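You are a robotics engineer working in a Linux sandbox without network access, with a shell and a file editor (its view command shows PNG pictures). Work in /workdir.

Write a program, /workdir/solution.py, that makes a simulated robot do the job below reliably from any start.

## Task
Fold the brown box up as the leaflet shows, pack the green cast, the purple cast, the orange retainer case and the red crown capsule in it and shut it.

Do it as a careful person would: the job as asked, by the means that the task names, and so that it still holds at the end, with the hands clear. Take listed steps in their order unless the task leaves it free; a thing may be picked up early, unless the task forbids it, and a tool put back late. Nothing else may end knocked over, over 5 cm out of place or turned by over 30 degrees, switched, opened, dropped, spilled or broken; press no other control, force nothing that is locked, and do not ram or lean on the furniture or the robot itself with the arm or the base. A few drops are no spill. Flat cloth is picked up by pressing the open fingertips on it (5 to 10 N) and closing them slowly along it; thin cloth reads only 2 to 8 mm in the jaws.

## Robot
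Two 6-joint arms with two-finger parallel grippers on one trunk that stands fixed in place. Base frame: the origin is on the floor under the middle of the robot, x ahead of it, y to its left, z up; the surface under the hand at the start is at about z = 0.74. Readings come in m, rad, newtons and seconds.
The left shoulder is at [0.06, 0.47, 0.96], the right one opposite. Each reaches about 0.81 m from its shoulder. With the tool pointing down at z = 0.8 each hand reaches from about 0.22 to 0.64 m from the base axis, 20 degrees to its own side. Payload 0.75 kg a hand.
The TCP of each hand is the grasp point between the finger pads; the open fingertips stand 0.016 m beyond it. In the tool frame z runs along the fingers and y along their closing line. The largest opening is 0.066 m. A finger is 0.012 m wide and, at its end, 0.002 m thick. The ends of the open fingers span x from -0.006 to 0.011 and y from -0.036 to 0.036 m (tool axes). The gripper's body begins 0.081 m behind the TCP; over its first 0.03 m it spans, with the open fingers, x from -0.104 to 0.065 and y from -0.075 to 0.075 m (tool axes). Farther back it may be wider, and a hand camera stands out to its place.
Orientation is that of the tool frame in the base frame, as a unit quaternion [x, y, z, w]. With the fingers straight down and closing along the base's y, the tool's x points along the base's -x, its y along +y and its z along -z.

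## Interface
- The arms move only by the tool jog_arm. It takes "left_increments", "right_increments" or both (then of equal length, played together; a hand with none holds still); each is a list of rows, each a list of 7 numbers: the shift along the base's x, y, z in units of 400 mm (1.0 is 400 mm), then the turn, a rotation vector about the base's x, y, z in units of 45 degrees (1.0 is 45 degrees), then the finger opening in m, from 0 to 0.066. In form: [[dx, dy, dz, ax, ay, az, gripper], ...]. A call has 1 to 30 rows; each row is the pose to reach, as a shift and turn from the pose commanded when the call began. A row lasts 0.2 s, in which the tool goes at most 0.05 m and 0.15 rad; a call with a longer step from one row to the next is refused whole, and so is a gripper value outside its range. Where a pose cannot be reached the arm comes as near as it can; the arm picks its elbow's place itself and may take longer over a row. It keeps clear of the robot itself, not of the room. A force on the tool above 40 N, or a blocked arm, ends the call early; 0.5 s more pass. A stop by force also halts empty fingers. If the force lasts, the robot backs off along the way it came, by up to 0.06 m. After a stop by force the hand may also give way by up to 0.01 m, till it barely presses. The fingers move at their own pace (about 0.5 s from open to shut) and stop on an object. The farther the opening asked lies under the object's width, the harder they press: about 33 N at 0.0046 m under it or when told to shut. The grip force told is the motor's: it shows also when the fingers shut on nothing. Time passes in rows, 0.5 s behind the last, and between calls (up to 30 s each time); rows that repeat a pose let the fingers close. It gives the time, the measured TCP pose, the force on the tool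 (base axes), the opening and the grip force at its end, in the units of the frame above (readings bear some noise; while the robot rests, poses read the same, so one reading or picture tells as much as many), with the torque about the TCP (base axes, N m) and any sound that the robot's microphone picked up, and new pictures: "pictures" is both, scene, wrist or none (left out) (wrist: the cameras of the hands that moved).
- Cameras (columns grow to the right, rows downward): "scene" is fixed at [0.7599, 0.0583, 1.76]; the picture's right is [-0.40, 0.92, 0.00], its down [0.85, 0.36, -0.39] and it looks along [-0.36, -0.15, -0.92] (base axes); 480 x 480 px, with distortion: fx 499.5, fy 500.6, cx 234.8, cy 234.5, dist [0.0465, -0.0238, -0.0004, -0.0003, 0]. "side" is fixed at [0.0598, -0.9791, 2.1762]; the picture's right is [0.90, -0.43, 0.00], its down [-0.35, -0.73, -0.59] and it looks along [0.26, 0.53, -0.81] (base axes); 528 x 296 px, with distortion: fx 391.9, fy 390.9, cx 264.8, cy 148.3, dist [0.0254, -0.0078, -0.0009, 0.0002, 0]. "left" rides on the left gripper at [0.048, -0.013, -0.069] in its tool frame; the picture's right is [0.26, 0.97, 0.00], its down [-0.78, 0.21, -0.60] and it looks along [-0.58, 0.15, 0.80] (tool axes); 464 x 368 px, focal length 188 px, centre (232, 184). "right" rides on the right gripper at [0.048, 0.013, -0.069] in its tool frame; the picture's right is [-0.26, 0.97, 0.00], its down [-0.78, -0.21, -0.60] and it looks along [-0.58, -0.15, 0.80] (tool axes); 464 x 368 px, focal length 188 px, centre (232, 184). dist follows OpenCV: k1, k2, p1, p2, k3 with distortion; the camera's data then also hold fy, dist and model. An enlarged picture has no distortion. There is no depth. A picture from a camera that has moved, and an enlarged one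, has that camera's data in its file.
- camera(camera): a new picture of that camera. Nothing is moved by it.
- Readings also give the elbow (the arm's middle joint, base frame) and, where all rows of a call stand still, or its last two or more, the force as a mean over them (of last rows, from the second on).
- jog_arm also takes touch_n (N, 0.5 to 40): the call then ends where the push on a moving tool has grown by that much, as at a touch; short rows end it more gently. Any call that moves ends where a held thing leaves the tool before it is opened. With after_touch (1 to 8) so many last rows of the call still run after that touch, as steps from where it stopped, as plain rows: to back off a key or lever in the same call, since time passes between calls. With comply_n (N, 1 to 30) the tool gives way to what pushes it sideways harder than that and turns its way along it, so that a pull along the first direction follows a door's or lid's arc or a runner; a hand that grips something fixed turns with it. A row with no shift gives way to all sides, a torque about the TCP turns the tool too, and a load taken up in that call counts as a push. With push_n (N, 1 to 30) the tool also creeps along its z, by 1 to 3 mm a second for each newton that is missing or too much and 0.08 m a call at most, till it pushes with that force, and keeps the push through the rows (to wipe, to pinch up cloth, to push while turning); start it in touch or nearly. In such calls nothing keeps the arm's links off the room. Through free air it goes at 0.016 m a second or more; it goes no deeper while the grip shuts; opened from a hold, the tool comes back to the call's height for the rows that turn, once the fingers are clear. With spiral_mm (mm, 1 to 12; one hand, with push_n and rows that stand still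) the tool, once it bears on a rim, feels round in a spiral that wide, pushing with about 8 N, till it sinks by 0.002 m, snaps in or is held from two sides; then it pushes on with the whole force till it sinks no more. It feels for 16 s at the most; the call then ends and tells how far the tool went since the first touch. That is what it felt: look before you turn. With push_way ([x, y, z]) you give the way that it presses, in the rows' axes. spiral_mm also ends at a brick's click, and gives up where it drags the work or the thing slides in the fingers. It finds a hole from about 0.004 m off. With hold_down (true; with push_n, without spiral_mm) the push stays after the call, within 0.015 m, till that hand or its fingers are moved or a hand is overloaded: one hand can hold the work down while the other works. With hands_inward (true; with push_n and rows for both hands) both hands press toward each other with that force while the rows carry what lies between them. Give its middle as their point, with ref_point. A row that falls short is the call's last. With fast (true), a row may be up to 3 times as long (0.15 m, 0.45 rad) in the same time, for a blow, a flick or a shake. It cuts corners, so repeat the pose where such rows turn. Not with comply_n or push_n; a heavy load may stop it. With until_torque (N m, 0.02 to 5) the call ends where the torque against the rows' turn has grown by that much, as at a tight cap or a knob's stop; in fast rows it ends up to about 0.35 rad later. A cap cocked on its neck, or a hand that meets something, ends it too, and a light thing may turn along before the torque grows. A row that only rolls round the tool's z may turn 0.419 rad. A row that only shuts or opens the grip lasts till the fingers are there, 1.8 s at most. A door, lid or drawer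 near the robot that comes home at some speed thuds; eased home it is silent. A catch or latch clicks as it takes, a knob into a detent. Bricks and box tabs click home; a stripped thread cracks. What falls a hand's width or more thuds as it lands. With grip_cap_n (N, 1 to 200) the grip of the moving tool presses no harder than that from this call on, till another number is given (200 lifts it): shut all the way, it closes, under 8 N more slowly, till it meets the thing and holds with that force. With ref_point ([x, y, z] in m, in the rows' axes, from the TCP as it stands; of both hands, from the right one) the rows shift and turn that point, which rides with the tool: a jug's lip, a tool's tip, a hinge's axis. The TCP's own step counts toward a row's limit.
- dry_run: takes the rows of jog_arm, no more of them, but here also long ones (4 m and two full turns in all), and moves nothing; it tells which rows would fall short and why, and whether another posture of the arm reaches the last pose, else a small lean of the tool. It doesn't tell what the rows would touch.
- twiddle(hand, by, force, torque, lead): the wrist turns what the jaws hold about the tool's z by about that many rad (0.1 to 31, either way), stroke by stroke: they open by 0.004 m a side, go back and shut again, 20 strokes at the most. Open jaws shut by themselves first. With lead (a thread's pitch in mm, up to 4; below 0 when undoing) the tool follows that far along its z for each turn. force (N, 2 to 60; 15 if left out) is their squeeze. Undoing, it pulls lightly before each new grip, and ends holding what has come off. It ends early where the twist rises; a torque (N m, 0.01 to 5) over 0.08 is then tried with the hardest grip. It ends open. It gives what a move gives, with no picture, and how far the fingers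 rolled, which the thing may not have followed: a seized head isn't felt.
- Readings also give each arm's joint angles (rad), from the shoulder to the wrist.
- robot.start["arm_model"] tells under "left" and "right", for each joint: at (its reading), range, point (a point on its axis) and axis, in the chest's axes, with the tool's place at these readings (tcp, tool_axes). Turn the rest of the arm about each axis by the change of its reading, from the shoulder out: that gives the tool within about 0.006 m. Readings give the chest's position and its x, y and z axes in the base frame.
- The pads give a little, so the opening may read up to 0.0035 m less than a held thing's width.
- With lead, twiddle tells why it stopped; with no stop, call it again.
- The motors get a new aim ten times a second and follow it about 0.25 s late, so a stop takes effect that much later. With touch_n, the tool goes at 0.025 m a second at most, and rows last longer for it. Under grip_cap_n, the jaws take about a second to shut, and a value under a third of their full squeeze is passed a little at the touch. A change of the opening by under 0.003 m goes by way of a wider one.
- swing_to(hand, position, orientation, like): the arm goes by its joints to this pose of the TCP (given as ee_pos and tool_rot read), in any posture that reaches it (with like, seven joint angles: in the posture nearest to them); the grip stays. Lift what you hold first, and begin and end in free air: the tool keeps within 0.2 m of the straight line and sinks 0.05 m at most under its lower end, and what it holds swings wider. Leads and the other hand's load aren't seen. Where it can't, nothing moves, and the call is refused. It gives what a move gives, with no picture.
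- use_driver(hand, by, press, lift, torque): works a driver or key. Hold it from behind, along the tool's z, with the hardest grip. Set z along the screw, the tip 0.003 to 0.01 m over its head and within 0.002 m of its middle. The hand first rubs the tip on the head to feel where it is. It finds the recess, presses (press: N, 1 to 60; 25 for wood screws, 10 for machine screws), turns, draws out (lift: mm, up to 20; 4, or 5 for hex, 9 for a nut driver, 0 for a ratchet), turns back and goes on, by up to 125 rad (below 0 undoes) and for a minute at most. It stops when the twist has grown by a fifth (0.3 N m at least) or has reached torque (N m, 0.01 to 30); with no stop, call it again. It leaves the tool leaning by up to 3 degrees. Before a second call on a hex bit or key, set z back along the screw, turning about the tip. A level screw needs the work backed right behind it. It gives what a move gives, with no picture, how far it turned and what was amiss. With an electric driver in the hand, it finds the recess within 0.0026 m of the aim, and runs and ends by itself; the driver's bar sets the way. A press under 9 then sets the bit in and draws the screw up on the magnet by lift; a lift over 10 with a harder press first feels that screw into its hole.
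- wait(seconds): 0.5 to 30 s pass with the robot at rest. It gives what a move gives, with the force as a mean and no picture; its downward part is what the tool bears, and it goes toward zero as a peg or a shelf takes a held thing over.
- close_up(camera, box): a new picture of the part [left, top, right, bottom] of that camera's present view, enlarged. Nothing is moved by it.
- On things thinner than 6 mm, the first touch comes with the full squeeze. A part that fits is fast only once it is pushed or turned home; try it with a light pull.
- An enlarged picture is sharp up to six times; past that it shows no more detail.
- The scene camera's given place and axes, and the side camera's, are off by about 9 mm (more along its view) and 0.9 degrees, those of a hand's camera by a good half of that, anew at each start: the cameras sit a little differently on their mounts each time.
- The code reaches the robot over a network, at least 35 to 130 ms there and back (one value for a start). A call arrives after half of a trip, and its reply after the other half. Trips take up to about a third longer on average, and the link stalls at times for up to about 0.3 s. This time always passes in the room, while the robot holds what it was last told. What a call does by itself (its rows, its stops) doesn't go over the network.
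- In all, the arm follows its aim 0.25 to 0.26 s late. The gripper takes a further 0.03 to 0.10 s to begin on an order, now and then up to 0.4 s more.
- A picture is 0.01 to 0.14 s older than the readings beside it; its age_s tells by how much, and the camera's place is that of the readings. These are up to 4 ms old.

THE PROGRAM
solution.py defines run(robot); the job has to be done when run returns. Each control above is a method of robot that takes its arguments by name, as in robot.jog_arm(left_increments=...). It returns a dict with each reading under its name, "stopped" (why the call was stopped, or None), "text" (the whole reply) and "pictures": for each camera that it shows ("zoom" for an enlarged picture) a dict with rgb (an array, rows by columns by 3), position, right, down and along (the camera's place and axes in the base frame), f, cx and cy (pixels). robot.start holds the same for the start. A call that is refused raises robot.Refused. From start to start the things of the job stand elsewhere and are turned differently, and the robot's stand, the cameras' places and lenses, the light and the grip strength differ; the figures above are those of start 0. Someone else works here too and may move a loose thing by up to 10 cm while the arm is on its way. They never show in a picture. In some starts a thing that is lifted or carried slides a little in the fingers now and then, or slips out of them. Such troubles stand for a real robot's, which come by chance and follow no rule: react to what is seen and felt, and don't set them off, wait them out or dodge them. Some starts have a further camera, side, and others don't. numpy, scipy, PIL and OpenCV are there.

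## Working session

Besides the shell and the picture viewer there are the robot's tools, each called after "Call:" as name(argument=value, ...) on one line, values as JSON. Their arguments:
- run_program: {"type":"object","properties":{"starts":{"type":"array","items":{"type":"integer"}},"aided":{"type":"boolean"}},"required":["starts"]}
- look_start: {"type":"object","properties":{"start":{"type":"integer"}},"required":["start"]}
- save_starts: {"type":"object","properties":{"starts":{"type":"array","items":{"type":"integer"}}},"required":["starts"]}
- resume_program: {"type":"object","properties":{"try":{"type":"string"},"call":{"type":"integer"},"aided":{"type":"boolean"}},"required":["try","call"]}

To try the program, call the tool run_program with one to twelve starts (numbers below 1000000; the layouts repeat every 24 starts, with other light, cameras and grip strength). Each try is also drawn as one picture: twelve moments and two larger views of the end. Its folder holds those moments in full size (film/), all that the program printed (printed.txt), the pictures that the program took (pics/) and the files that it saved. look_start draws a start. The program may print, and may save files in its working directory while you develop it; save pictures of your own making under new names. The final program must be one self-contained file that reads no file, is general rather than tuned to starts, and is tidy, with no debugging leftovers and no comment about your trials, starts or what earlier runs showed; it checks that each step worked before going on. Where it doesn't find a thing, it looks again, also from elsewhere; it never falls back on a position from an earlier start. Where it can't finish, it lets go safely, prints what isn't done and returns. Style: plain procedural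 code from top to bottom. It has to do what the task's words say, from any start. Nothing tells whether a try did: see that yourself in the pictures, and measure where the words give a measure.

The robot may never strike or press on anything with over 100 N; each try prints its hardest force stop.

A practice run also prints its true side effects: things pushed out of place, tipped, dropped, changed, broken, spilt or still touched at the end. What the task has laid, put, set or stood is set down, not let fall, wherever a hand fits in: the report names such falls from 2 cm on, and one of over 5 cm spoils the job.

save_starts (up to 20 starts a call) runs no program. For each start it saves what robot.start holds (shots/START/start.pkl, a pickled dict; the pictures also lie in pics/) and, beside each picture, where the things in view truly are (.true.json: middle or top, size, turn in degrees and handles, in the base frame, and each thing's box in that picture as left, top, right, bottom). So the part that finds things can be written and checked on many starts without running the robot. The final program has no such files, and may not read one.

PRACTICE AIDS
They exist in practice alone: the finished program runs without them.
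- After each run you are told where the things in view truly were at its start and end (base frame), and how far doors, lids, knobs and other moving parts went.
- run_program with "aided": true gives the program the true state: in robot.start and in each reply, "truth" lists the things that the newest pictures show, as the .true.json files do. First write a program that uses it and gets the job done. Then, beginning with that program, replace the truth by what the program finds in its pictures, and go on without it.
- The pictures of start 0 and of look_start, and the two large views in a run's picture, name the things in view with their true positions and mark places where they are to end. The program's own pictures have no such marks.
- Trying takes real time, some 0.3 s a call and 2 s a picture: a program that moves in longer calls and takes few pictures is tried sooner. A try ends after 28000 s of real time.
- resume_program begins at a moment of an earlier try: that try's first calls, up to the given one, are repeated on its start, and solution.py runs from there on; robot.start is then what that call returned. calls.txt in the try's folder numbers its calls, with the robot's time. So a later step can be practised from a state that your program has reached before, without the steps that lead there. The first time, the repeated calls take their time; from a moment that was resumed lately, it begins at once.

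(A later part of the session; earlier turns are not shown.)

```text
truly, at the start (base frame, m): brown box middle [0.409, 0.042, 0.741], turned 28.0 degrees; green cast middle [0.315, -0.22, 0.758], turned -99.0 degrees; brown box inside top [0.408, 0.044, 0.743], turned 28.0 degrees; purple cast middle [0.403, -0.319, 0.758], turned -99.0 degrees; orange retainer case middle [0.418, -0.234, 0.757], turned -99.0 degrees; red crown capsule middle [0.303, -0.308, 0.755], turned -99.0 degrees; brown box left side middle [0.308, -0.011, 0.741], turned to 0.0 degrees (shut 90.0, open 0.0); brown box left back ear middle [0.26, 0.08, 0.741], turned to 0.0 degrees (shut 90.0, open 0.0); brown box left front ear middle [0.359, -0.105, 0.741], turned to -0.0 degrees (shut 90.0, open 0.0); brown box back wall middle [0.36, 0.134, 0.741], turned to -0.0 degrees (shut 90.0, open 0.0); brown box front wall middle [0.458, -0.049, 0.741], turned to -0.0 degrees (shut 90.0, open 0.0); brown box wall top middle [0.47, -0.072, 0.741], turned to -0.0 degrees (shut 90.0, open 0.0); brown box inner wall middle [0.482, -0.095, 0.741], turned to 0.0 degrees (shut 90.0, open 0.0); brown box right side middle [0.51, 0.096, 0.741], turned to 0.0 degrees (shut 90.0, open 0.0); brown box right back ear middle [0.46, 0.188, 0.741], turned to 0.0 degrees (shut 90.0, open 0.0); brown box right front ear middle [0.56, 0.002, 0.741], turned to -0.0 degrees (shut 90.0, open 0.0)
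truly, at the end (base frame, m): brown box middle [0.386, -0.032, 0.741], turned -3.0 degrees; green cast middle [0.348, 0.005, 0.757], turned -94.0 degrees; brown box inside top [0.386, -0.03, 0.743], turned -3.0 degrees; purple cast middle [0.426, 0.006, 0.757], turned -89.0 degrees; orange retainer case middle [0.344, -0.066, 0.756], turned -92.0 degrees; red crown capsule middle [0.421, -0.065, 0.754], turned -91.0 degrees; teal t-shirt middle [0.386, -0.55, 0.785], its own corners (two of the hem, then the upper outer ends) [[0.43, -0.414, 0.746], [0.405, -0.55, 0.745], [0.309, -0.464, 0.747], [0.465, -0.48, 0.745]], the middle of its top edge [0.377, -0.689, 0.753], 13% lying open; folded teal t-shirt middle [0.451, 0.503, 0.769], turned -89.0 degrees; dispatch tray middle [0.36, -0.27, 0.746], turned -99.0 degrees; folded teal t-shirt middle [0.457, 0.507, 0.749], turned -91.0 degrees; grey laundry basket middle [0.515, -0.55, 0.765], turned -90.0 degrees; brown box wall top middle [0.383, -0.11, 0.787], turned to 85.1 degrees (shut 90.0, open 0.0); brown box left front ear middle [0.319, -0.107, 0.764], turned to 89.6 degrees (shut 90.0, open 0.0); brown box front wall middle [0.382, -0.114, 0.764], turned to 89.4 degrees (shut 90.0, open 0.0); brown box inner wall middle [0.383, -0.106, 0.765], turned to 93.9 degrees (shut 90.0, open 0.0); brown box lid flap middle [0.383, -0.102, 0.771], turned to 87.4 degrees (shut 90.0, open 0.0)
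truly, parts that move: brown box left side turns from 90 (shut) to 0 (open) degrees: 0 at the start, -0.1 to 150.5 on the way, 89 at the end; brown box left back ear turns from 90 (shut) to 0 (open) degrees: 0 at the start, -43.8 to 138.3 on the way, 89.4 at the end; brown box left front ear turns from 90 (shut) to 0 (open) degrees: -0 at the start, -43.9 to 138.4 on the way, 89.6 at the end; brown box back wall turns from 90 (shut) to 0 (open) degrees: -0 at the start, -1.2 to 90.6 on the way, 87.7 at the end; brown box front wall turns from 90 (shut) to 0 (open) degrees: -0 at the start, -0.1 to 90.7 on the way, 89.4 at the end; brown box wall top turns from 90 (shut) to 0 (open) degrees: -0 at the start, -0 to 97.6 on the way, 85.1 at the end; brown box inner wall turns from 90 (shut) to 0 (open) degrees: 0 at the start, 0 to 109.4 on the way, 93.9 at the end; brown box right side turns from 90 (shut) to 0 (open) degrees: 0 at the start, 0 to 150.2 on the way, 89.7 at the end
Trying to crease the sides: the left hand has no hold of the card.
The box is packed and shut.

start 142: the program ran to its end; ended at 1060 s after 442 calls; force stops 0; side effects: none; picture: runs/065_start142/film.png
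truly, at the start (base frame, m): brown box middle [0.439, 0.026, 0.741], turned -6.0 degrees; green cast middle [0.446, -0.231, 0.758], turned -91.0 degrees; brown box inside top [0.439, 0.027, 0.743], turned -6.0 degrees; purple cast middle [0.547, -0.316, 0.758], turned -91.0 degrees; orange retainer case middle [0.549, -0.23, 0.757], turned -91.0 degrees; red crown capsule middle [0.447, -0.32, 0.755], turned -91.0 degrees; brown box left side middle [0.326, 0.037, 0.741], turned to 0.0 degrees (shut 90.0, open 0.0); brown box left back ear middle [0.336, 0.14, 0.741], turned to 0.0 degrees (shut 90.0, open 0.0); brown box left front ear middle [0.316, -0.07, 0.741], turned to -0.0 degrees (shut 90.0, open 0.0); brown box back wall middle [0.449, 0.129, 0.741], turned to -0.0 degrees (shut 90.0, open 0.0); brown box front wall middle [0.429, -0.078, 0.741], turned to -0.0 degrees (shut 90.0, open 0.0); brown box wall top middle [0.427, -0.104, 0.741], turned to -0.0 degrees (shut 90.0, open 0.0); teal t-shirt middle [0.486, -0.55, 0.785], its own corners (two of the hem, then the upper outer ends) [[0.53, -0.414, 0.746], [0.505, -0.55, 0.745], [0.409, -0.464, 0.747], [0.565, -0.48, 0.745]], the middle of its top edge [0.477, -0.689, 0.753], 13% lying open; brown box inner wall middle [0.424, -0.129, 0.741], turned to 0.0 degrees (shut 90.0, open 0.0); brown box right side middle [0.553, 0.015, 0.741], turned to 0.0 degrees (shut 90.0, open 0.0); dispatch tray middle [0.497, -0.274, 0.746], turned -91.0 degrees
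truly, at the end (base frame, m): brown box middle [0.38, -0.032, 0.741], turned -4.0 degrees; green cast middle [0.344, 0.009, 0.757], turned -96.0 degrees; brown box inside top [0.38, -0.03, 0.743], turned -4.0 degrees; purple cast middle [0.419, 0.008, 0.757], turned -92.0 degrees; orange retainer case middle [0.338, -0.059, 0.756], turned -96.0 degrees; red crown capsule middle [0.415, -0.062, 0.754], turned -94.0 degrees; teal t-shirt middle [0.486, -0.55, 0.785], its own corners (two of the hem, then the upper outer ends) [[0.53, -0.414, 0.746], [0.505, -0.55, 0.745], [0.409, -0.464, 0.747], [0.565, -0.48, 0.745]], the middle of its top edge [0.477, -0.689, 0.753], 13% lying open; folded teal t-shirt middle [0.551, 0.503, 0.769], turned -89.0 degrees; dispatch tray middle [0.497, -0.274, 0.746], turned -91.0 degrees; folded teal t-shirt middle [0.557, 0.507, 0.749], turned -91.0 degrees; brown box wall top middle [0.374, -0.11, 0.787], turned to 82.9 degrees (shut 90.0, open 0.0); brown box left front ear middle [0.31, -0.105, 0.765], turned to 89.6 degrees (shut 90.0, open 0.0); brown box front wall middle [0.373, -0.114, 0.764], turned to 89.4 degrees (shut 90.0, open 0.0); brown box lid flap middle [0.374, -0.103, 0.772], turned to 89.9 degrees (shut 90.0, open 0.0); brown box inner wall middle [0.374, -0.107, 0.765], turned to 96.1 degrees (shut 90.0, open 0.0); brown box right front ear middle [0.437, -0.115, 0.764], turned to 89.6 degrees (shut 90.0, open 0.0)
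truly, parts that move: brown box left side turns from 90 (shut) to 0 (open) degrees: 0 at the start, 0 to 148.6 on the way, 88.9 at the end; brown box left back ear turns from 90 (shut) to 0 (open) degrees: 0 at the start, -36 to 138 on the way, 89.5 at the end; brown box left front ear turns from 90 (shut) to 0 (open) degrees: -0 at the start, -36 to 137.7 on the way, 89.6 at the end; brown box back wall turns from 90 (shut) to 0 (open) degrees: -0 at the start, -1.4 to 90.6 on the way, 89.2 at the end; brown box front wall turns from 90 (shut) to 0 (open) degrees: -0 at the start, -0.1 to 90.7 on the way, 89.4 at the end; brown box wall top turns from 90 (shut) to 0 (open) degrees: -0 at the start, -0 to 97.3 on the way, 82.9 at the end; brown box inner wall turns from 90 (shut) to 0 (open) degrees: 0 at the start, -1.5 to 106.6 on the way, 96.1 at the end; brown box right side turns from 90 (shut) to 0 (open) degrees: 0 at the start, 0 to 154.6 on the way, 89.4 at the end
Trying to crease the sides: the left hand has no hold of the card.
Trying to raise the front wall: the front wall stays down.
The box is packed and shut.

start 143: the program ran to its end; ended at 987 s after 427 calls; force stops 1, the hardest at 40 N; side effects: none; picture: runs/065_start143/film.png
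truly, at the start (base frame, m): brown box middle [0.467, 0.026, 0.741], turned -14.0 degrees; green cast middle [0.454, -0.232, 0.758], turned -89.0 degrees; brown box inside top [0.467, 0.028, 0.743], turned -14.0 degrees; purple cast middle [0.558, -0.314, 0.758], turned -89.0 degrees; orange retainer case middle [0.558, -0.228, 0.757], turned -89.0 degrees; red crown capsule middle [0.457, -0.321, 0.755], turned -89.0 degrees; brown box left side middle [0.356, 0.053, 0.741], turned to 0.0 degrees (shut 90.0, open 0.0); brown box left front ear middle [0.331, -0.051, 0.741], turned to -0.0 degrees (shut 90.0, open 0.0); teal t-shirt middle [0.436, -0.55, 0.785], its own corners (two of the hem, then the upper outer ends) [[0.48, -0.414, 0.746], [0.455, -0.55, 0.745], [0.359, -0.464, 0.747], [0.515, -0.48, 0.745]], the middle of its top edge [0.427, -0.689, 0.753], 13% lying open; brown box left back ear middle [0.38, 0.154, 0.741], turned to 0.0 degrees (shut 90.0, open 0.0); brown box front wall middle [0.442, -0.075, 0.741], turned to -0.0 degrees (shut 90.0, open 0.0); brown box wall top middle [0.436, -0.1, 0.741], turned to -0.0 degrees (shut 90.0, open 0.0); dispatch tray middle [0.507, -0.273, 0.746], turned -89.0 degrees; brown box back wall middle [0.491, 0.128, 0.741], turned to -0.0 degrees (shut 90.0, open 0.0); brown box inner wall middle [0.43, -0.125, 0.741], turned to 0.0 degrees (shut 90.0, open 0.0); brown box right side middle [0.578, -0.001, 0.741], turned to 0.0 degrees (shut 90.0, open 0.0)
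truly, at the end (base frame, m): brown box middle [0.383, -0.023, 0.741], turned -1.0 degrees; green cast middle [0.344, 0.015, 0.757], turned -93.0 degrees; brown box inside top [0.383, -0.021, 0.743], turned -1.0 degrees; purple cast middle [0.422, 0.019, 0.757], turned -88.0 degrees; orange retainer case middle [0.345, -0.052, 0.756], turned -91.0 degrees; red crown capsule middle [0.421, -0.052, 0.754], turned -91.0 degrees; teal t-shirt middle [0.436, -0.55, 0.785], its own corners (two of the hem, then the upper outer ends) [[0.48, -0.414, 0.746], [0.455, -0.55, 0.745], [0.359, -0.464, 0.747], [0.515, -0.48, 0.745]], the middle of its top edge [0.427, -0.689, 0.753], 13% lying open; folded teal t-shirt middle [0.501, 0.503, 0.769], turned -89.0 degrees; folded teal t-shirt middle [0.507, 0.507, 0.749], turned -91.0 degrees; dispatch tray middle [0.507, -0.273, 0.746], turned -89.0 degrees; brown box wall top middle [0.382, -0.101, 0.786], turned to 93.8 degrees (shut 90.0, open 0.0); brown box left front ear middle [0.319, -0.1, 0.764], turned to 89.6 degrees (shut 90.0, open 0.0); grey laundry basket middle [0.565, -0.55, 0.765], turned -90.0 degrees; brown box front wall middle [0.382, -0.104, 0.764], turned to 89.4 degrees (shut 90.0, open 0.0); brown box lid flap middle [0.382, -0.093, 0.771], turned to 87.5 degrees (shut 90.0, open 0.0); brown box inner wall middle [0.382, -0.097, 0.764], turned to 85.3 degrees (shut 90.0, open 0.0)
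truly, parts that move: brown box left side turns from 90 (shut) to 0 (open) degrees: 0 at the start, -0.1 to 148.3 on the way, 89.8 at the end; brown box left front ear turns from 90 (shut) to 0 (open) degrees: -0 at the start, -34.8 to 138.2 on the way, 89.6 at the end; brown box left back ear turns from 90 (shut) to 0 (open) degrees: 0 at the start, -34.7 to 138.2 on the way, 89.4 at the end; brown box front wall turns from 90 (shut) to 0 (open) degrees: -0 at the start, -0.1 to 90.8 on the way, 89.4 at the end; brown box wall top turns from 90 (shut) to 0 (open) degrees: -0 at the start, -0 to 97.6 on the way, 93.8 at the end; brown box back wall turns from 90 (shut) to 0 (open) degrees: -0 at the start, -1.3 to 90.6 on the way, 87.1 at the end; brown box inner wall turns from 90 (shut) to 0 (open) degrees: 0 at the start, 0 to 109.2 on the way, 85.3 at the end; brown box right side turns from 90 (shut) to 0 (open) degrees: 0 at the start, 0 to 148.5 on the way, 89.5 at the end
Trying to crease the sides: the left hand has no hold of the card.
The box is packed and shut.

start 144: the program ran to its end; ended at 1145 s after 492 calls; force stops 0; side effects: none; picture: runs/065_start144/film.png
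truly, at the start (base frame, m): brown box middle [0.437, 0.029, 0.741], turned 0.0 degrees; green cast middle [0.442, -0.235, 0.758], turned -87.0 degrees; brown box inside top [0.437, 0.031, 0.743], turned 0.0 degrees; purple cast middle [0.549, -0.313, 0.758], turned -87.0 degrees; orange retainer case middle [0.545, -0.227, 0.757], turned -87.0 degrees; red crown capsule middle [0.449, -0.323, 0.755], turned -87.0 degrees; brown box left side middle [0.323, 0.029, 0.741], turned to 0.0 degrees (shut 90.0, open 0.0); brown box left front ear middle [0.323, -0.078, 0.741], turned to -0.0 degrees (shut 90.0, open 0.0); brown box left back ear middle [0.324, 0.133, 0.741], turned to 0.0 degrees (shut 90.0, open 0.0); brown box front wall middle [0.437, -0.075, 0.741], turned to -0.0 degrees (shut 90.0, open 0.0); brown box back wall middle [0.438, 0.133, 0.741], turned to -0.0 degrees (shut 90.0, open 0.0); brown box wall top middle [0.437, -0.101, 0.741], turned to -0.0 degrees (shut 90.0, open 0.0); brown box inner wall middle [0.437, -0.127, 0.741], turned to 0.0 degrees (shut 90.0, open 0.0); dispatch tray middle [0.496, -0.274, 0.746], turned -87.0 degrees; brown box right side middle [0.552, 0.029, 0.741], turned to 0.0 degrees (shut 90.0, open 0.0); teal t-shirt middle [0.436, -0.55, 0.785], its own corners (two of the hem, then the upper outer ends) [[0.48, -0.414, 0.746], [0.454, -0.55, 0.745], [0.359, -0.464, 0.747], [0.515, -0.48, 0.745]], the middle of its top edge [0.427, -0.69, 0.753], 13% lying open
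truly, at the end (base frame, m): brown box middle [0.386, -0.025, 0.741], turned -3.0 degrees; green cast middle [0.348, 0.012, 0.757], turned -95.0 degrees; brown box inside top [0.386, -0.024, 0.743], turned -3.0 degrees; purple cast middle [0.425, 0.012, 0.757], turned -87.0 degrees; orange retainer case middle [0.345, -0.063, 0.756], turned -93.0 degrees; red crown capsule middle [0.421, -0.057, 0.754], turned -93.0 degrees; teal t-shirt middle [0.436, -0.55, 0.785], its own corners (two of the hem, then the upper outer ends) [[0.48, -0.414, 0.746], [0.454, -0.55, 0.745], [0.359, -0.464, 0.747], [0.515, -0.48, 0.745]], the middle of its top edge [0.427, -0.69, 0.753], 13% lying open; folded teal t-shirt middle [0.502, 0.503, 0.769], turned -89.0 degrees; folded teal t-shirt middle [0.507, 0.507, 0.749], turned -91.0 degrees; dispatch tray middle [0.496, -0.274, 0.746], turned -87.0 degrees; brown box wall top middle [0.382, -0.104, 0.787], turned to 84.1 degrees (shut 90.0, open 0.0); brown box left front ear middle [0.319, -0.101, 0.764], turned to 89.6 degrees (shut 90.0, open 0.0); grey laundry basket middle [0.565, -0.55, 0.765], turned -90.0 degrees; brown box front wall middle [0.382, -0.107, 0.764], turned to 89.4 degrees (shut 90.0, open 0.0); brown box inner wall middle [0.383, -0.1, 0.765], turned to 95.0 degrees (shut 90.0, open 0.0); brown box lid flap middle [0.383, -0.096, 0.769], turned to 88.2 degrees (shut 90.0, open 0.0)
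truly, parts that move: brown box left side turns from 90 (shut) to 0 (open) degrees: 0 at the start, -0.2 to 151 on the way, 89 at the end; brown box left front ear turns from 90 (shut) to 0 (open) degrees: -0 at the start, -45.9 to 138 on the way, 89.6 at the end; brown box left back ear turns from 90 (shut) to 0 (open) degrees: 0 at the start, -45.9 to 137.1 on the way, 89.5 at the end; brown box front wall turns from 90 (shut) to 0 (open) degrees: -0 at the start, -0.1 to 91 on the way, 89.4 at the end; brown box back wall turns from 90 (shut) to 0 (open) degrees: -0 at the start, -1.4 to 90.6 on the way, 89 at the end; brown box wall top turns from 90 (shut) to 0 (open) degrees: -0 at the start, -0 to 97.5 on the way, 84.1 at the end; brown box inner wall turns from 90 (shut) to 0 (open) degrees: 0 at the start, 0 to 109.6 on the way, 95 at the end; brown box right side turns from 90 (shut) to 0 (open) degrees: 0 at the start, 0 to 147.7 on the way, 89.6 at the end
Trying to crease the sides: the left hand has no hold of the card.
Trying to crease the sides: the left hand has no hold of the card.
The box is packed and shut.

start 145: the program ran to its end; ended at 973 s after 406 calls; force stops 1, the hardest at 42 N; side effects: none; picture: runs/065_start145/film.png
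truly, at the start (base frame, m): brown box middle [0.355, 0.014, 0.741], turned -31.0 degrees; green cast middle [0.367, -0.23, 0.758], turned -87.0 degrees; brown box inside top [0.356, 0.015, 0.743], turned -31.0 degrees; purple cast middle [0.473, -0.309, 0.758], turned -87.0 degrees; orange retainer case middle [0.47, -0.223, 0.757], turned -87.0 degrees; red crown capsule middle [0.373, -0.319, 0.755], turned -87.0 degrees; brown box back wall middle [0.409, 0.103, 0.741], turned to -0.0 degrees (shut 90.0, open 0.0); brown box left side middle [0.257, 0.073, 0.741], turned to 0.0 degrees (shut 90.0, open 0.0); brown box left back ear middle [0.311, 0.161, 0.741], turned to 0.0 degrees (shut 90.0, open 0.0); brown box front wall middle [0.301, -0.075, 0.741], turned to -0.0 degrees (shut 90.0, open 0.0); brown box right side middle [0.453, -0.045, 0.741], turned to 0.0 degrees (shut 90.0, open 0.0); brown box right back ear middle [0.506, 0.044, 0.741], turned to 0.0 degrees (shut 90.0, open 0.0); brown box wall top middle [0.288, -0.098, 0.741], turned to -0.0 degrees (shut 90.0, open 0.0); brown box left front ear middle [0.202, -0.019, 0.741], turned to -0.0 degrees (shut 90.0, open 0.0); brown box lid middle [0.46, 0.188, 0.741], turned to 0.0 degrees (shut 90.0, open 0.0); brown box inner wall middle [0.275, -0.119, 0.741], turned to 0.0 degrees (shut 90.0, open 0.0)
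truly, at the end (base frame, m): brown box middle [0.383, -0.041, 0.741], turned -2.0 degrees; green cast middle [0.346, 0.001, 0.757], turned -92.0 degrees; brown box inside top [0.383, -0.039, 0.743], turned -2.0 degrees; purple cast middle [0.423, -0.001, 0.757], turned -89.0 degrees; orange retainer case middle [0.344, -0.072, 0.756], turned -93.0 degrees; red crown capsule middle [0.42, -0.071, 0.754], turned -92.0 degrees; teal t-shirt middle [0.386, -0.55, 0.785], its own corners (two of the hem, then the upper outer ends) [[0.43, -0.414, 0.746], [0.405, -0.55, 0.745], [0.309, -0.464, 0.747], [0.465, -0.48, 0.745]], the middle of its top edge [0.377, -0.689, 0.753], 13% lying open; folded teal t-shirt middle [0.451, 0.503, 0.769], turned -89.0 degrees; folded teal t-shirt middle [0.457, 0.507, 0.749], turned -91.0 degrees; dispatch tray middle [0.421, -0.269, 0.746], turned -87.0 degrees; grey laundry basket middle [0.515, -0.55, 0.765], turned -90.0 degrees; brown box wall top middle [0.38, -0.119, 0.787], turned to 84.0 degrees (shut 90.0, open 0.0); brown box left front ear middle [0.317, -0.116, 0.765], turned to 89.6 degrees (shut 90.0, open 0.0); brown box front wall middle [0.38, -0.122, 0.764], turned to 89.4 degrees (shut 90.0, open 0.0); brown box inner wall middle [0.38, -0.115, 0.765], turned to 95.0 degrees (shut 90.0, open 0.0); brown box lid flap middle [0.38, -0.111, 0.77], turned to 88.5 degrees (shut 90.0, open 0.0)
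truly, parts that move: brown box back wall turns from 90 (shut) to 0 (open) degrees: -0 at the start, -1.3 to 90.6 on the way, 88.6 at the end; brown box left side turns from 90 (shut) to 0 (open) degrees: 0 at the start, 0 to 151.2 on the way, 88.8 at the end; brown box left back ear turns from 90 (shut) to 0 (open) degrees: 0 at the start, -46.5 to 138.4 on the way, 89.4 at the end; brown box front wall turns from 90 (shut) to 0 (open) degrees: -0 at the start, -0.1 to 90.7 on the way, 89.4 at the end; brown box right side turns from 90 (shut) to 0 (open) degrees: 0 at the start, 0 to 152.5 on the way, 89.6 at the end; brown box right back ear turns from 90 (shut) to 0 (open) degrees: 0 at the start, -51.9 to 138.1 on the way, 89.5 at the end; brown box wall top turns from 90 (shut) to 0 (open) degrees: -0 at the start, -0 to 96.5 on the way, 84 at the end; brown box left front ear turns from 90 (shut) to 0 (open) degrees: -0 at the start, -46.5 to 138 on the way, 89.6 at the end
Trying to crease the sides: the left hand has no hold of the card.
The box is packed and shut.

start 146: the program ran to its end; ended at 1041 s after 446 calls; force stops 0; side effects: none; picture: runs/065_start146/film.png
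truly, at the start (base frame, m): brown box middle [0.468, 0.043, 0.741], turned 1.0 degrees; green cast middle [0.374, -0.24, 0.758], turned -89.0 degrees; brown box inside top [0.468, 0.045, 0.743], turned 1.0 degrees; purple cast middle [0.477, -0.322, 0.758], turned -89.0 degrees; orange retainer case middle [0.477, -0.236, 0.757], turned -89.0 degrees; red crown capsule middle [0.377, -0.329, 0.755], turned -89.0 degrees; brown box left side middle [0.354, 0.04, 0.741], turned to 0.0 degrees (shut 90.0, open 0.0); brown box left back ear middle [0.351, 0.144, 0.741], turned to 0.0 degrees (shut 90.0, open 0.0); teal t-shirt middle [0.436, -0.55, 0.785], its own corners (two of the hem, then the upper outer ends) [[0.48, -0.414, 0.746], [0.455, -0.55, 0.745], [0.359, -0.464, 0.747], [0.515, -0.48, 0.745]], the middle of its top edge [0.427, -0.689, 0.753], 13% lying open; brown box left front ear middle [0.357, -0.067, 0.741], turned to -0.0 degrees (shut 90.0, open 0.0); brown box back wall middle [0.465, 0.147, 0.741], turned to -0.0 degrees (shut 90.0, open 0.0); dispatch tray middle [0.426, -0.281, 0.746], turned -89.0 degrees; brown box front wall middle [0.47, -0.061, 0.741], turned to -0.0 degrees (shut 90.0, open 0.0); brown box wall top middle [0.471, -0.087, 0.741], turned to -0.0 degrees (shut 90.0, open 0.0); brown box inner wall middle [0.472, -0.113, 0.741], turned to 0.0 degrees (shut 90.0, open 0.0); brown box left lid wing middle [0.358, 0.246, 0.741], turned to 0.0 degrees (shut 90.0, open 0.0)
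truly, at the end (base frame, m): brown box middle [0.388, -0.019, 0.741], turned -3.0 degrees; green cast middle [0.351, 0.021, 0.757], turned -94.0 degrees; brown box inside top [0.388, -0.017, 0.743], turned -3.0 degrees; purple cast middle [0.425, 0.02, 0.757], turned -91.0 degrees; orange retainer case middle [0.347, -0.053, 0.756], turned -93.0 degrees; red crown capsule middle [0.423, -0.047, 0.754], turned -92.0 degrees; teal t-shirt middle [0.436, -0.55, 0.785], its own corners (two of the hem, then the upper outer ends) [[0.48, -0.414, 0.746], [0.455, -0.55, 0.745], [0.359, -0.464, 0.747], [0.515, -0.48, 0.745]], the middle of its top edge [0.427, -0.689, 0.753], 13% lying open; folded teal t-shirt middle [0.501, 0.503, 0.769], turned -89.0 degrees; dispatch tray middle [0.426, -0.281, 0.746], turned -89.0 degrees; folded teal t-shirt middle [0.507, 0.507, 0.749], turned -91.0 degrees; brown box wall top middle [0.384, -0.097, 0.786], turned to 93.8 degrees (shut 90.0, open 0.0); brown box left front ear middle [0.321, -0.094, 0.764], turned to 89.6 degrees (shut 90.0, open 0.0); grey laundry basket middle [0.565, -0.55, 0.765], turned -90.0 degrees; brown box front wall middle [0.384, -0.1, 0.764], turned to 89.4 degrees (shut 90.0, open 0.0); brown box lid flap middle [0.385, -0.089, 0.771], turned to 87.4 degrees (shut 90.0, open 0.0); brown box inner wall middle [0.384, -0.093, 0.764], turned to 85.3 degrees (shut 90.0, open 0.0)
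truly, parts that move: brown box left side turns from 90 (shut) to 0 (open) degrees: 0 at the start, -0.1 to 149.2 on the way, 89.8 at the end; brown box left back ear turns from 90 (shut) to 0 (open) degrees: 0 at the start, -38.3 to 136.9 on the way, 89.4 at the end; brown box left front ear turns from 90 (shut) to 0 (open) degrees: -0 at the start, -38.3 to 137.3 on the way, 89.6 at the end; brown box back wall turns from 90 (shut) to 0 (open) degrees: -0 at the start, -1.2 to 90.6 on the way, 87.2 at the end; brown box front wall turns from 90 (shut) to 0 (open) degrees: -0 at the start, -0.1 to 90.7 on the way, 89.4 at the end; brown box wall top turns from 90 (shut) to 0 (open) degrees: -0 at the start, -0 to 97.7 on the way, 93.8 at the end; brown box inner wall turns from 90 (shut) to 0 (open) degrees: 0 at the start, 0 to 100.9 on the way, 85.3 at the end; brown box left lid wing turns from 90 (shut) to 0 (open) degrees: 0 at the start, 0 to 142.5 on the way, 87.6 at the end
Trying to crease the sides: the left hand has no hold of the card.
The box is packed and shut.

start 147: the program ran to its end; ended at 1119 s after 489 calls; force stops 3, the hardest at 40 N; side effects: none; picture: runs/065_start147/film.png
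truly, at the start (base frame, m): brown box middle [0.308, -0.007, 0.741], turned 0.0 degrees; green cast middle [0.351, -0.233, 0.758], turned -85.0 degrees; brown box inside top [0.308, -0.006, 0.743], turned 0.0 degrees; purple cast middle [0.46, -0.308, 0.758], turned -85.0 degrees; orange retainer case middle [0.454, -0.222, 0.757], turned -85.0 degrees; red crown capsule middle [0.361, -0.322, 0.755], turned -85.0 degrees; brown box back wall middle [0.309, 0.097, 0.741], turned to -0.0 degrees (shut 90.0, open 0.0); brown box right side middle [0.422, -0.008, 0.741], turned to 0.0 degrees (shut 90.0, open 0.0); brown box right back ear middle [0.423, 0.095, 0.741], turned to 0.0 degrees (shut 90.0, open 0.0); dispatch tray middle [0.406, -0.271, 0.746], turned -85.0 degrees; brown box front wall middle [0.307, -0.112, 0.741], turned to -0.0 degrees (shut 90.0, open 0.0); brown box right front ear middle [0.421, -0.115, 0.741], turned to -0.0 degrees (shut 90.0, open 0.0); brown box left side middle [0.194, -0.006, 0.741], turned to 0.0 degrees (shut 90.0, open 0.0); brown box lid middle [0.31, 0.196, 0.741], turned to 0.0 degrees (shut 90.0, open 0.0); teal t-shirt middle [0.336, -0.55, 0.785], its own corners (two of the hem, then the upper outer ends) [[0.38, -0.414, 0.746], [0.354, -0.55, 0.745], [0.259, -0.464, 0.747], [0.415, -0.48, 0.745]], the middle of its top edge [0.327, -0.69, 0.753], 13% lying open; brown box left back ear middle [0.195, 0.097, 0.741], turned to 0.0 degrees (shut 90.0, open 0.0)
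truly, at the end (base frame, m): brown box middle [0.39, -0.021, 0.741], turned -3.0 degrees; green cast middle [0.354, 0.017, 0.757], turned -95.0 degrees; brown box inside top [0.39, -0.02, 0.743], turned -3.0 degrees; purple cast middle [0.428, 0.014, 0.757], turned -91.0 degrees; orange retainer case middle [0.35, -0.053, 0.756], turned -93.0 degrees; red crown capsule middle [0.426, -0.053, 0.754], turned -92.0 degrees; teal t-shirt middle [0.336, -0.55, 0.785], its own corners (two of the hem, then the upper outer ends) [[0.38, -0.414, 0.746], [0.354, -0.55, 0.745], [0.259, -0.464, 0.747], [0.415, -0.48, 0.745]], the middle of its top edge [0.327, -0.69, 0.753], 13% lying open; folded teal t-shirt middle [0.402, 0.503, 0.769], turned -89.0 degrees; folded teal t-shirt middle [0.407, 0.507, 0.749], turned -91.0 degrees; dispatch tray middle [0.406, -0.271, 0.746], turned -85.0 degrees; grey laundry basket middle [0.465, -0.55, 0.765], turned -90.0 degrees; brown box wall top middle [0.386, -0.1, 0.787], turned to 84.4 degrees (shut 90.0, open 0.0); teal t-shirt middle [0.586, -0.55, 0.785], its own corners (two of the hem, then the upper outer ends) [[0.61, -0.41, 0.746], [0.604, -0.548, 0.745], [0.498, -0.476, 0.747], [0.654, -0.471, 0.745]], the middle of its top edge [0.596, -0.69, 0.753], 13% lying open; brown box left front ear middle [0.323, -0.097, 0.764], turned to 89.6 degrees (shut 90.0, open 0.0); brown box front wall middle [0.386, -0.103, 0.764], turned to 89.4 degrees (shut 90.0, open 0.0); brown box inner wall middle [0.386, -0.096, 0.765], turned to 94.7 degrees (shut 90.0, open 0.0)
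truly, parts that move: brown box back wall turns from 90 (shut) to 0 (open) degrees: -0 at the start, -1.2 to 90.6 on the way, 88.1 at the end; brown box right side turns from 90 (shut) to 0 (open) degrees: 0 at the start, 0 to 147.6 on the way, 89.8 at the end; brown box right back ear turns from 90 (shut) to 0 (open) degrees: 0 at the start, -32 to 138.6 on the way, 89.4 at the end; brown box front wall turns from 90 (shut) to 0 (open) degrees: -0 at the start, -0.1 to 91 on the way, 89.4 at the end; brown box right front ear turns from 90 (shut) to 0 (open) degrees: -0 at the start, -32.1 to 138.6 on the way, 89.6 at the end; brown box left side turns from 90 (shut) to 0 (open) degrees: 0 at the start, 0 to 148.9 on the way, 89.6 at the end; brown box lid turns from 90 (shut) to 0 (open) degrees: 0 at the start, -12.6 to 94.8 on the way, 94.8 at the end; brown box left back ear turns from 90 (shut) to 0 (open) degrees: 0 at the start, -37.2 to 138.2 on the way, 89.4 at the end
Trying to crease the sides: the left hand has no hold of the card.
Trying to raise the front wall: the front wall stays down.
Trying to raise the front wall: the front wall stays down.
Trying to raise the front wall: the front wall stays down.
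The box is packed and shut.
```

```bash
cd /workdir; ls runs/065_start139/pics | head -60; cat runs/065_start136/calls.txt | sed -n 60,125p | cut -c1-220
```

```text
000_left.json
000_left.png
000_right.json
000_right.png
000_scene.json
000_scene.png
000_side.json
000_side.png
003_scene.json
003_scene.png
004_zoom.json
004_zoom.png
006_right.json
006_right.png
007_zoom.json
007_zoom.png
008_zoom.json
008_zoom.png
011_right.json
011_right.png
012_zoom.json
012_zoom.png
013_zoom.json
013_zoom.png
015_right.json
015_right.png
016_zoom.json
016_zoom.png
017_zoom.json
017_zoom.png
019_right.json
019_right.png
022_right.json
022_right.png
025_right.json
025_right.png
029_left.json
029_left.png
030_zoom.json
030_zoom.png
031_zoom.json
031_zoom.png
033_left.json
033_left.png
034_zoom.json
034_zoom.png
035_zoom.json
035_zoom.png
038_left.json
038_left.png
039_zoom.json
039_zoom.png
040_zoom.json
040_zoom.png
042_left.json
042_left.png
045_left.json
045_left.png
048_left.json
048_left.png
60 99.1 s jog_arm
61 100.7 s jog_arm
62 104.3 s jog_arm
63 105.7 s jog_arm
64 107.3 s jog_arm
65 109.3 s jog_arm
66 110.3 s jog_arm
67 111.3 s jog_arm
68 113.1 s jog_arm
69 114.9 s jog_arm
70 118.6 s jog_arm
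71 122.5 s jog_arm
72 122.6 s camera
73 122.9 s close_up
74 127.2 s jog_arm
75 128.4 s jog_arm
76 130.0 s jog_arm
77 133.9 s jog_arm
78 135.3 s jog_arm
79 136.9 s jog_arm
80 138.3 s jog_arm
81 139.2 s jog_arm
82 140.2 s jog_arm
83 141.2 s jog_arm
84 143.1 s jog_arm
85 144.9 s jog_arm
86 148.3 s jog_arm
87 152.2 s jog_arm
88 152.3 s camera
89 152.7 s close_up
90 157.6 s jog_arm
91 159.0 s jog_arm
92 160.6 s jog_arm
93 160.8 s close_up
94 166.1 s jog_arm
95 167.7 s jog_arm
96 169.4 s jog_arm
97 175.2 s jog_arm
98 180.0 s jog_arm
99 182.0 s jog_arm
100 186.9 s jog_arm
101 188.7 s jog_arm
102 193.3 s jog_arm
103 193.5 s camera
104 193.9 s close_up
105 198.7 s jog_arm
106 200.1 s jog_arm
107 202.0 s jog_arm
108 202.1 s close_up
109 207.5 s jog_arm
110 209.1 s jog_arm
111 210.7 s jog_arm
112 216.6 s jog_arm
113 221.4 s jog_arm
114 223.4 s jog_arm
115 228.2 s jog_arm
116 230.0 s jog_arm
117 234.7 s jog_arm
118 234.8 s camera
119 235.1 s close_up
120 240.0 s jog_arm
121 241.4 s jog_arm
122 243.0 s jog_arm
123 243.1 s close_up
124 248.6 s jog_arm
125 250.2 s jog_arm
```

View /workdir/runs/065_start136/film.png

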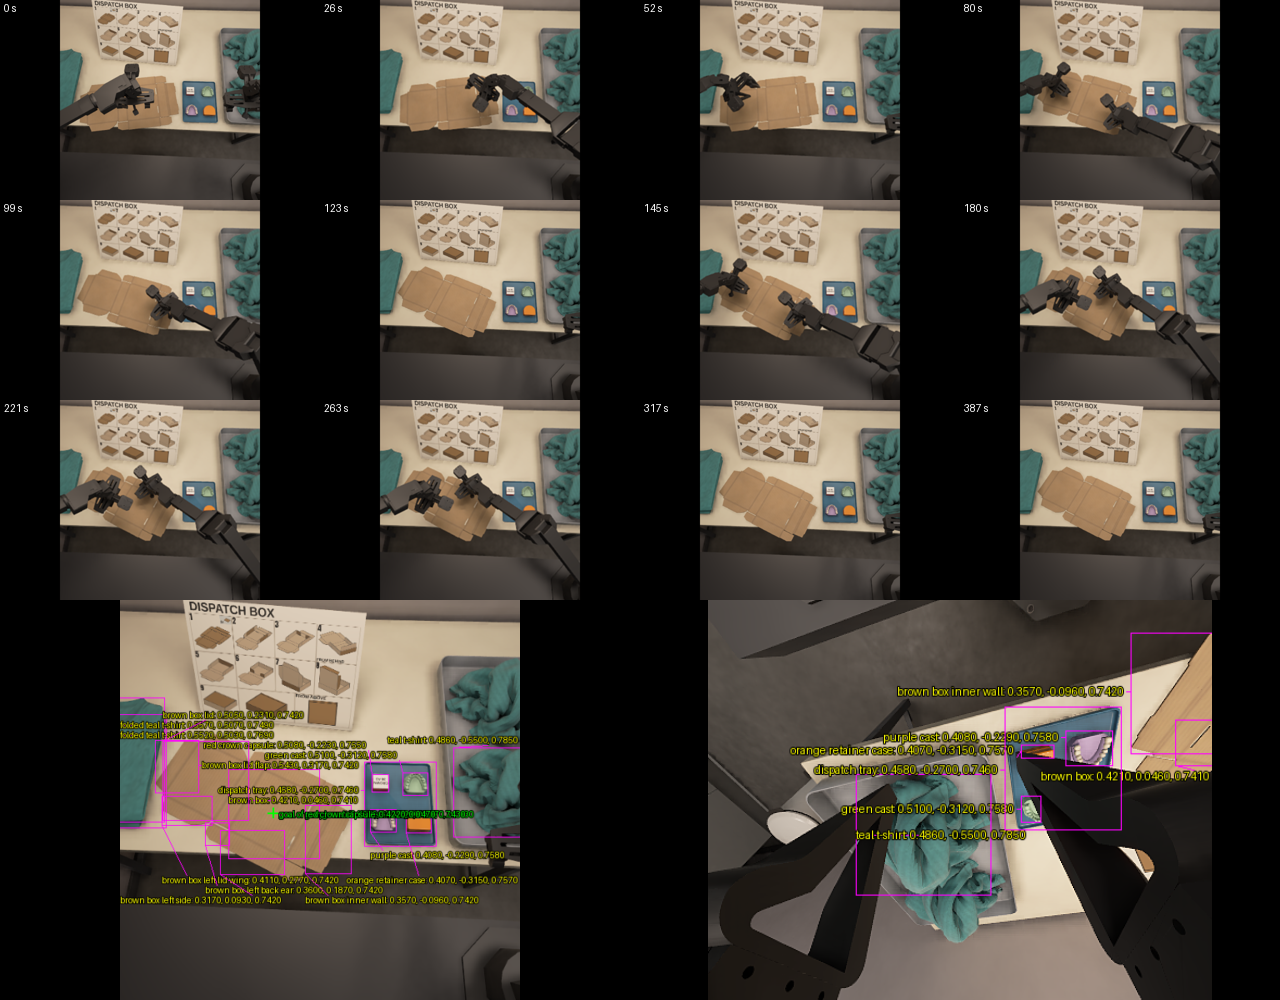

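Call:
save_starts(starts=[136,139])

```text
shots/136: start.pkl, pics/000_scene.true.json, pics/000_right.true.json, pics/000_left.true.json, pics/000_side.true.json
shots/139: start.pkl, pics/000_scene.true.json, pics/000_right.true.json, pics/000_left.true.json, pics/000_side.true.json
```

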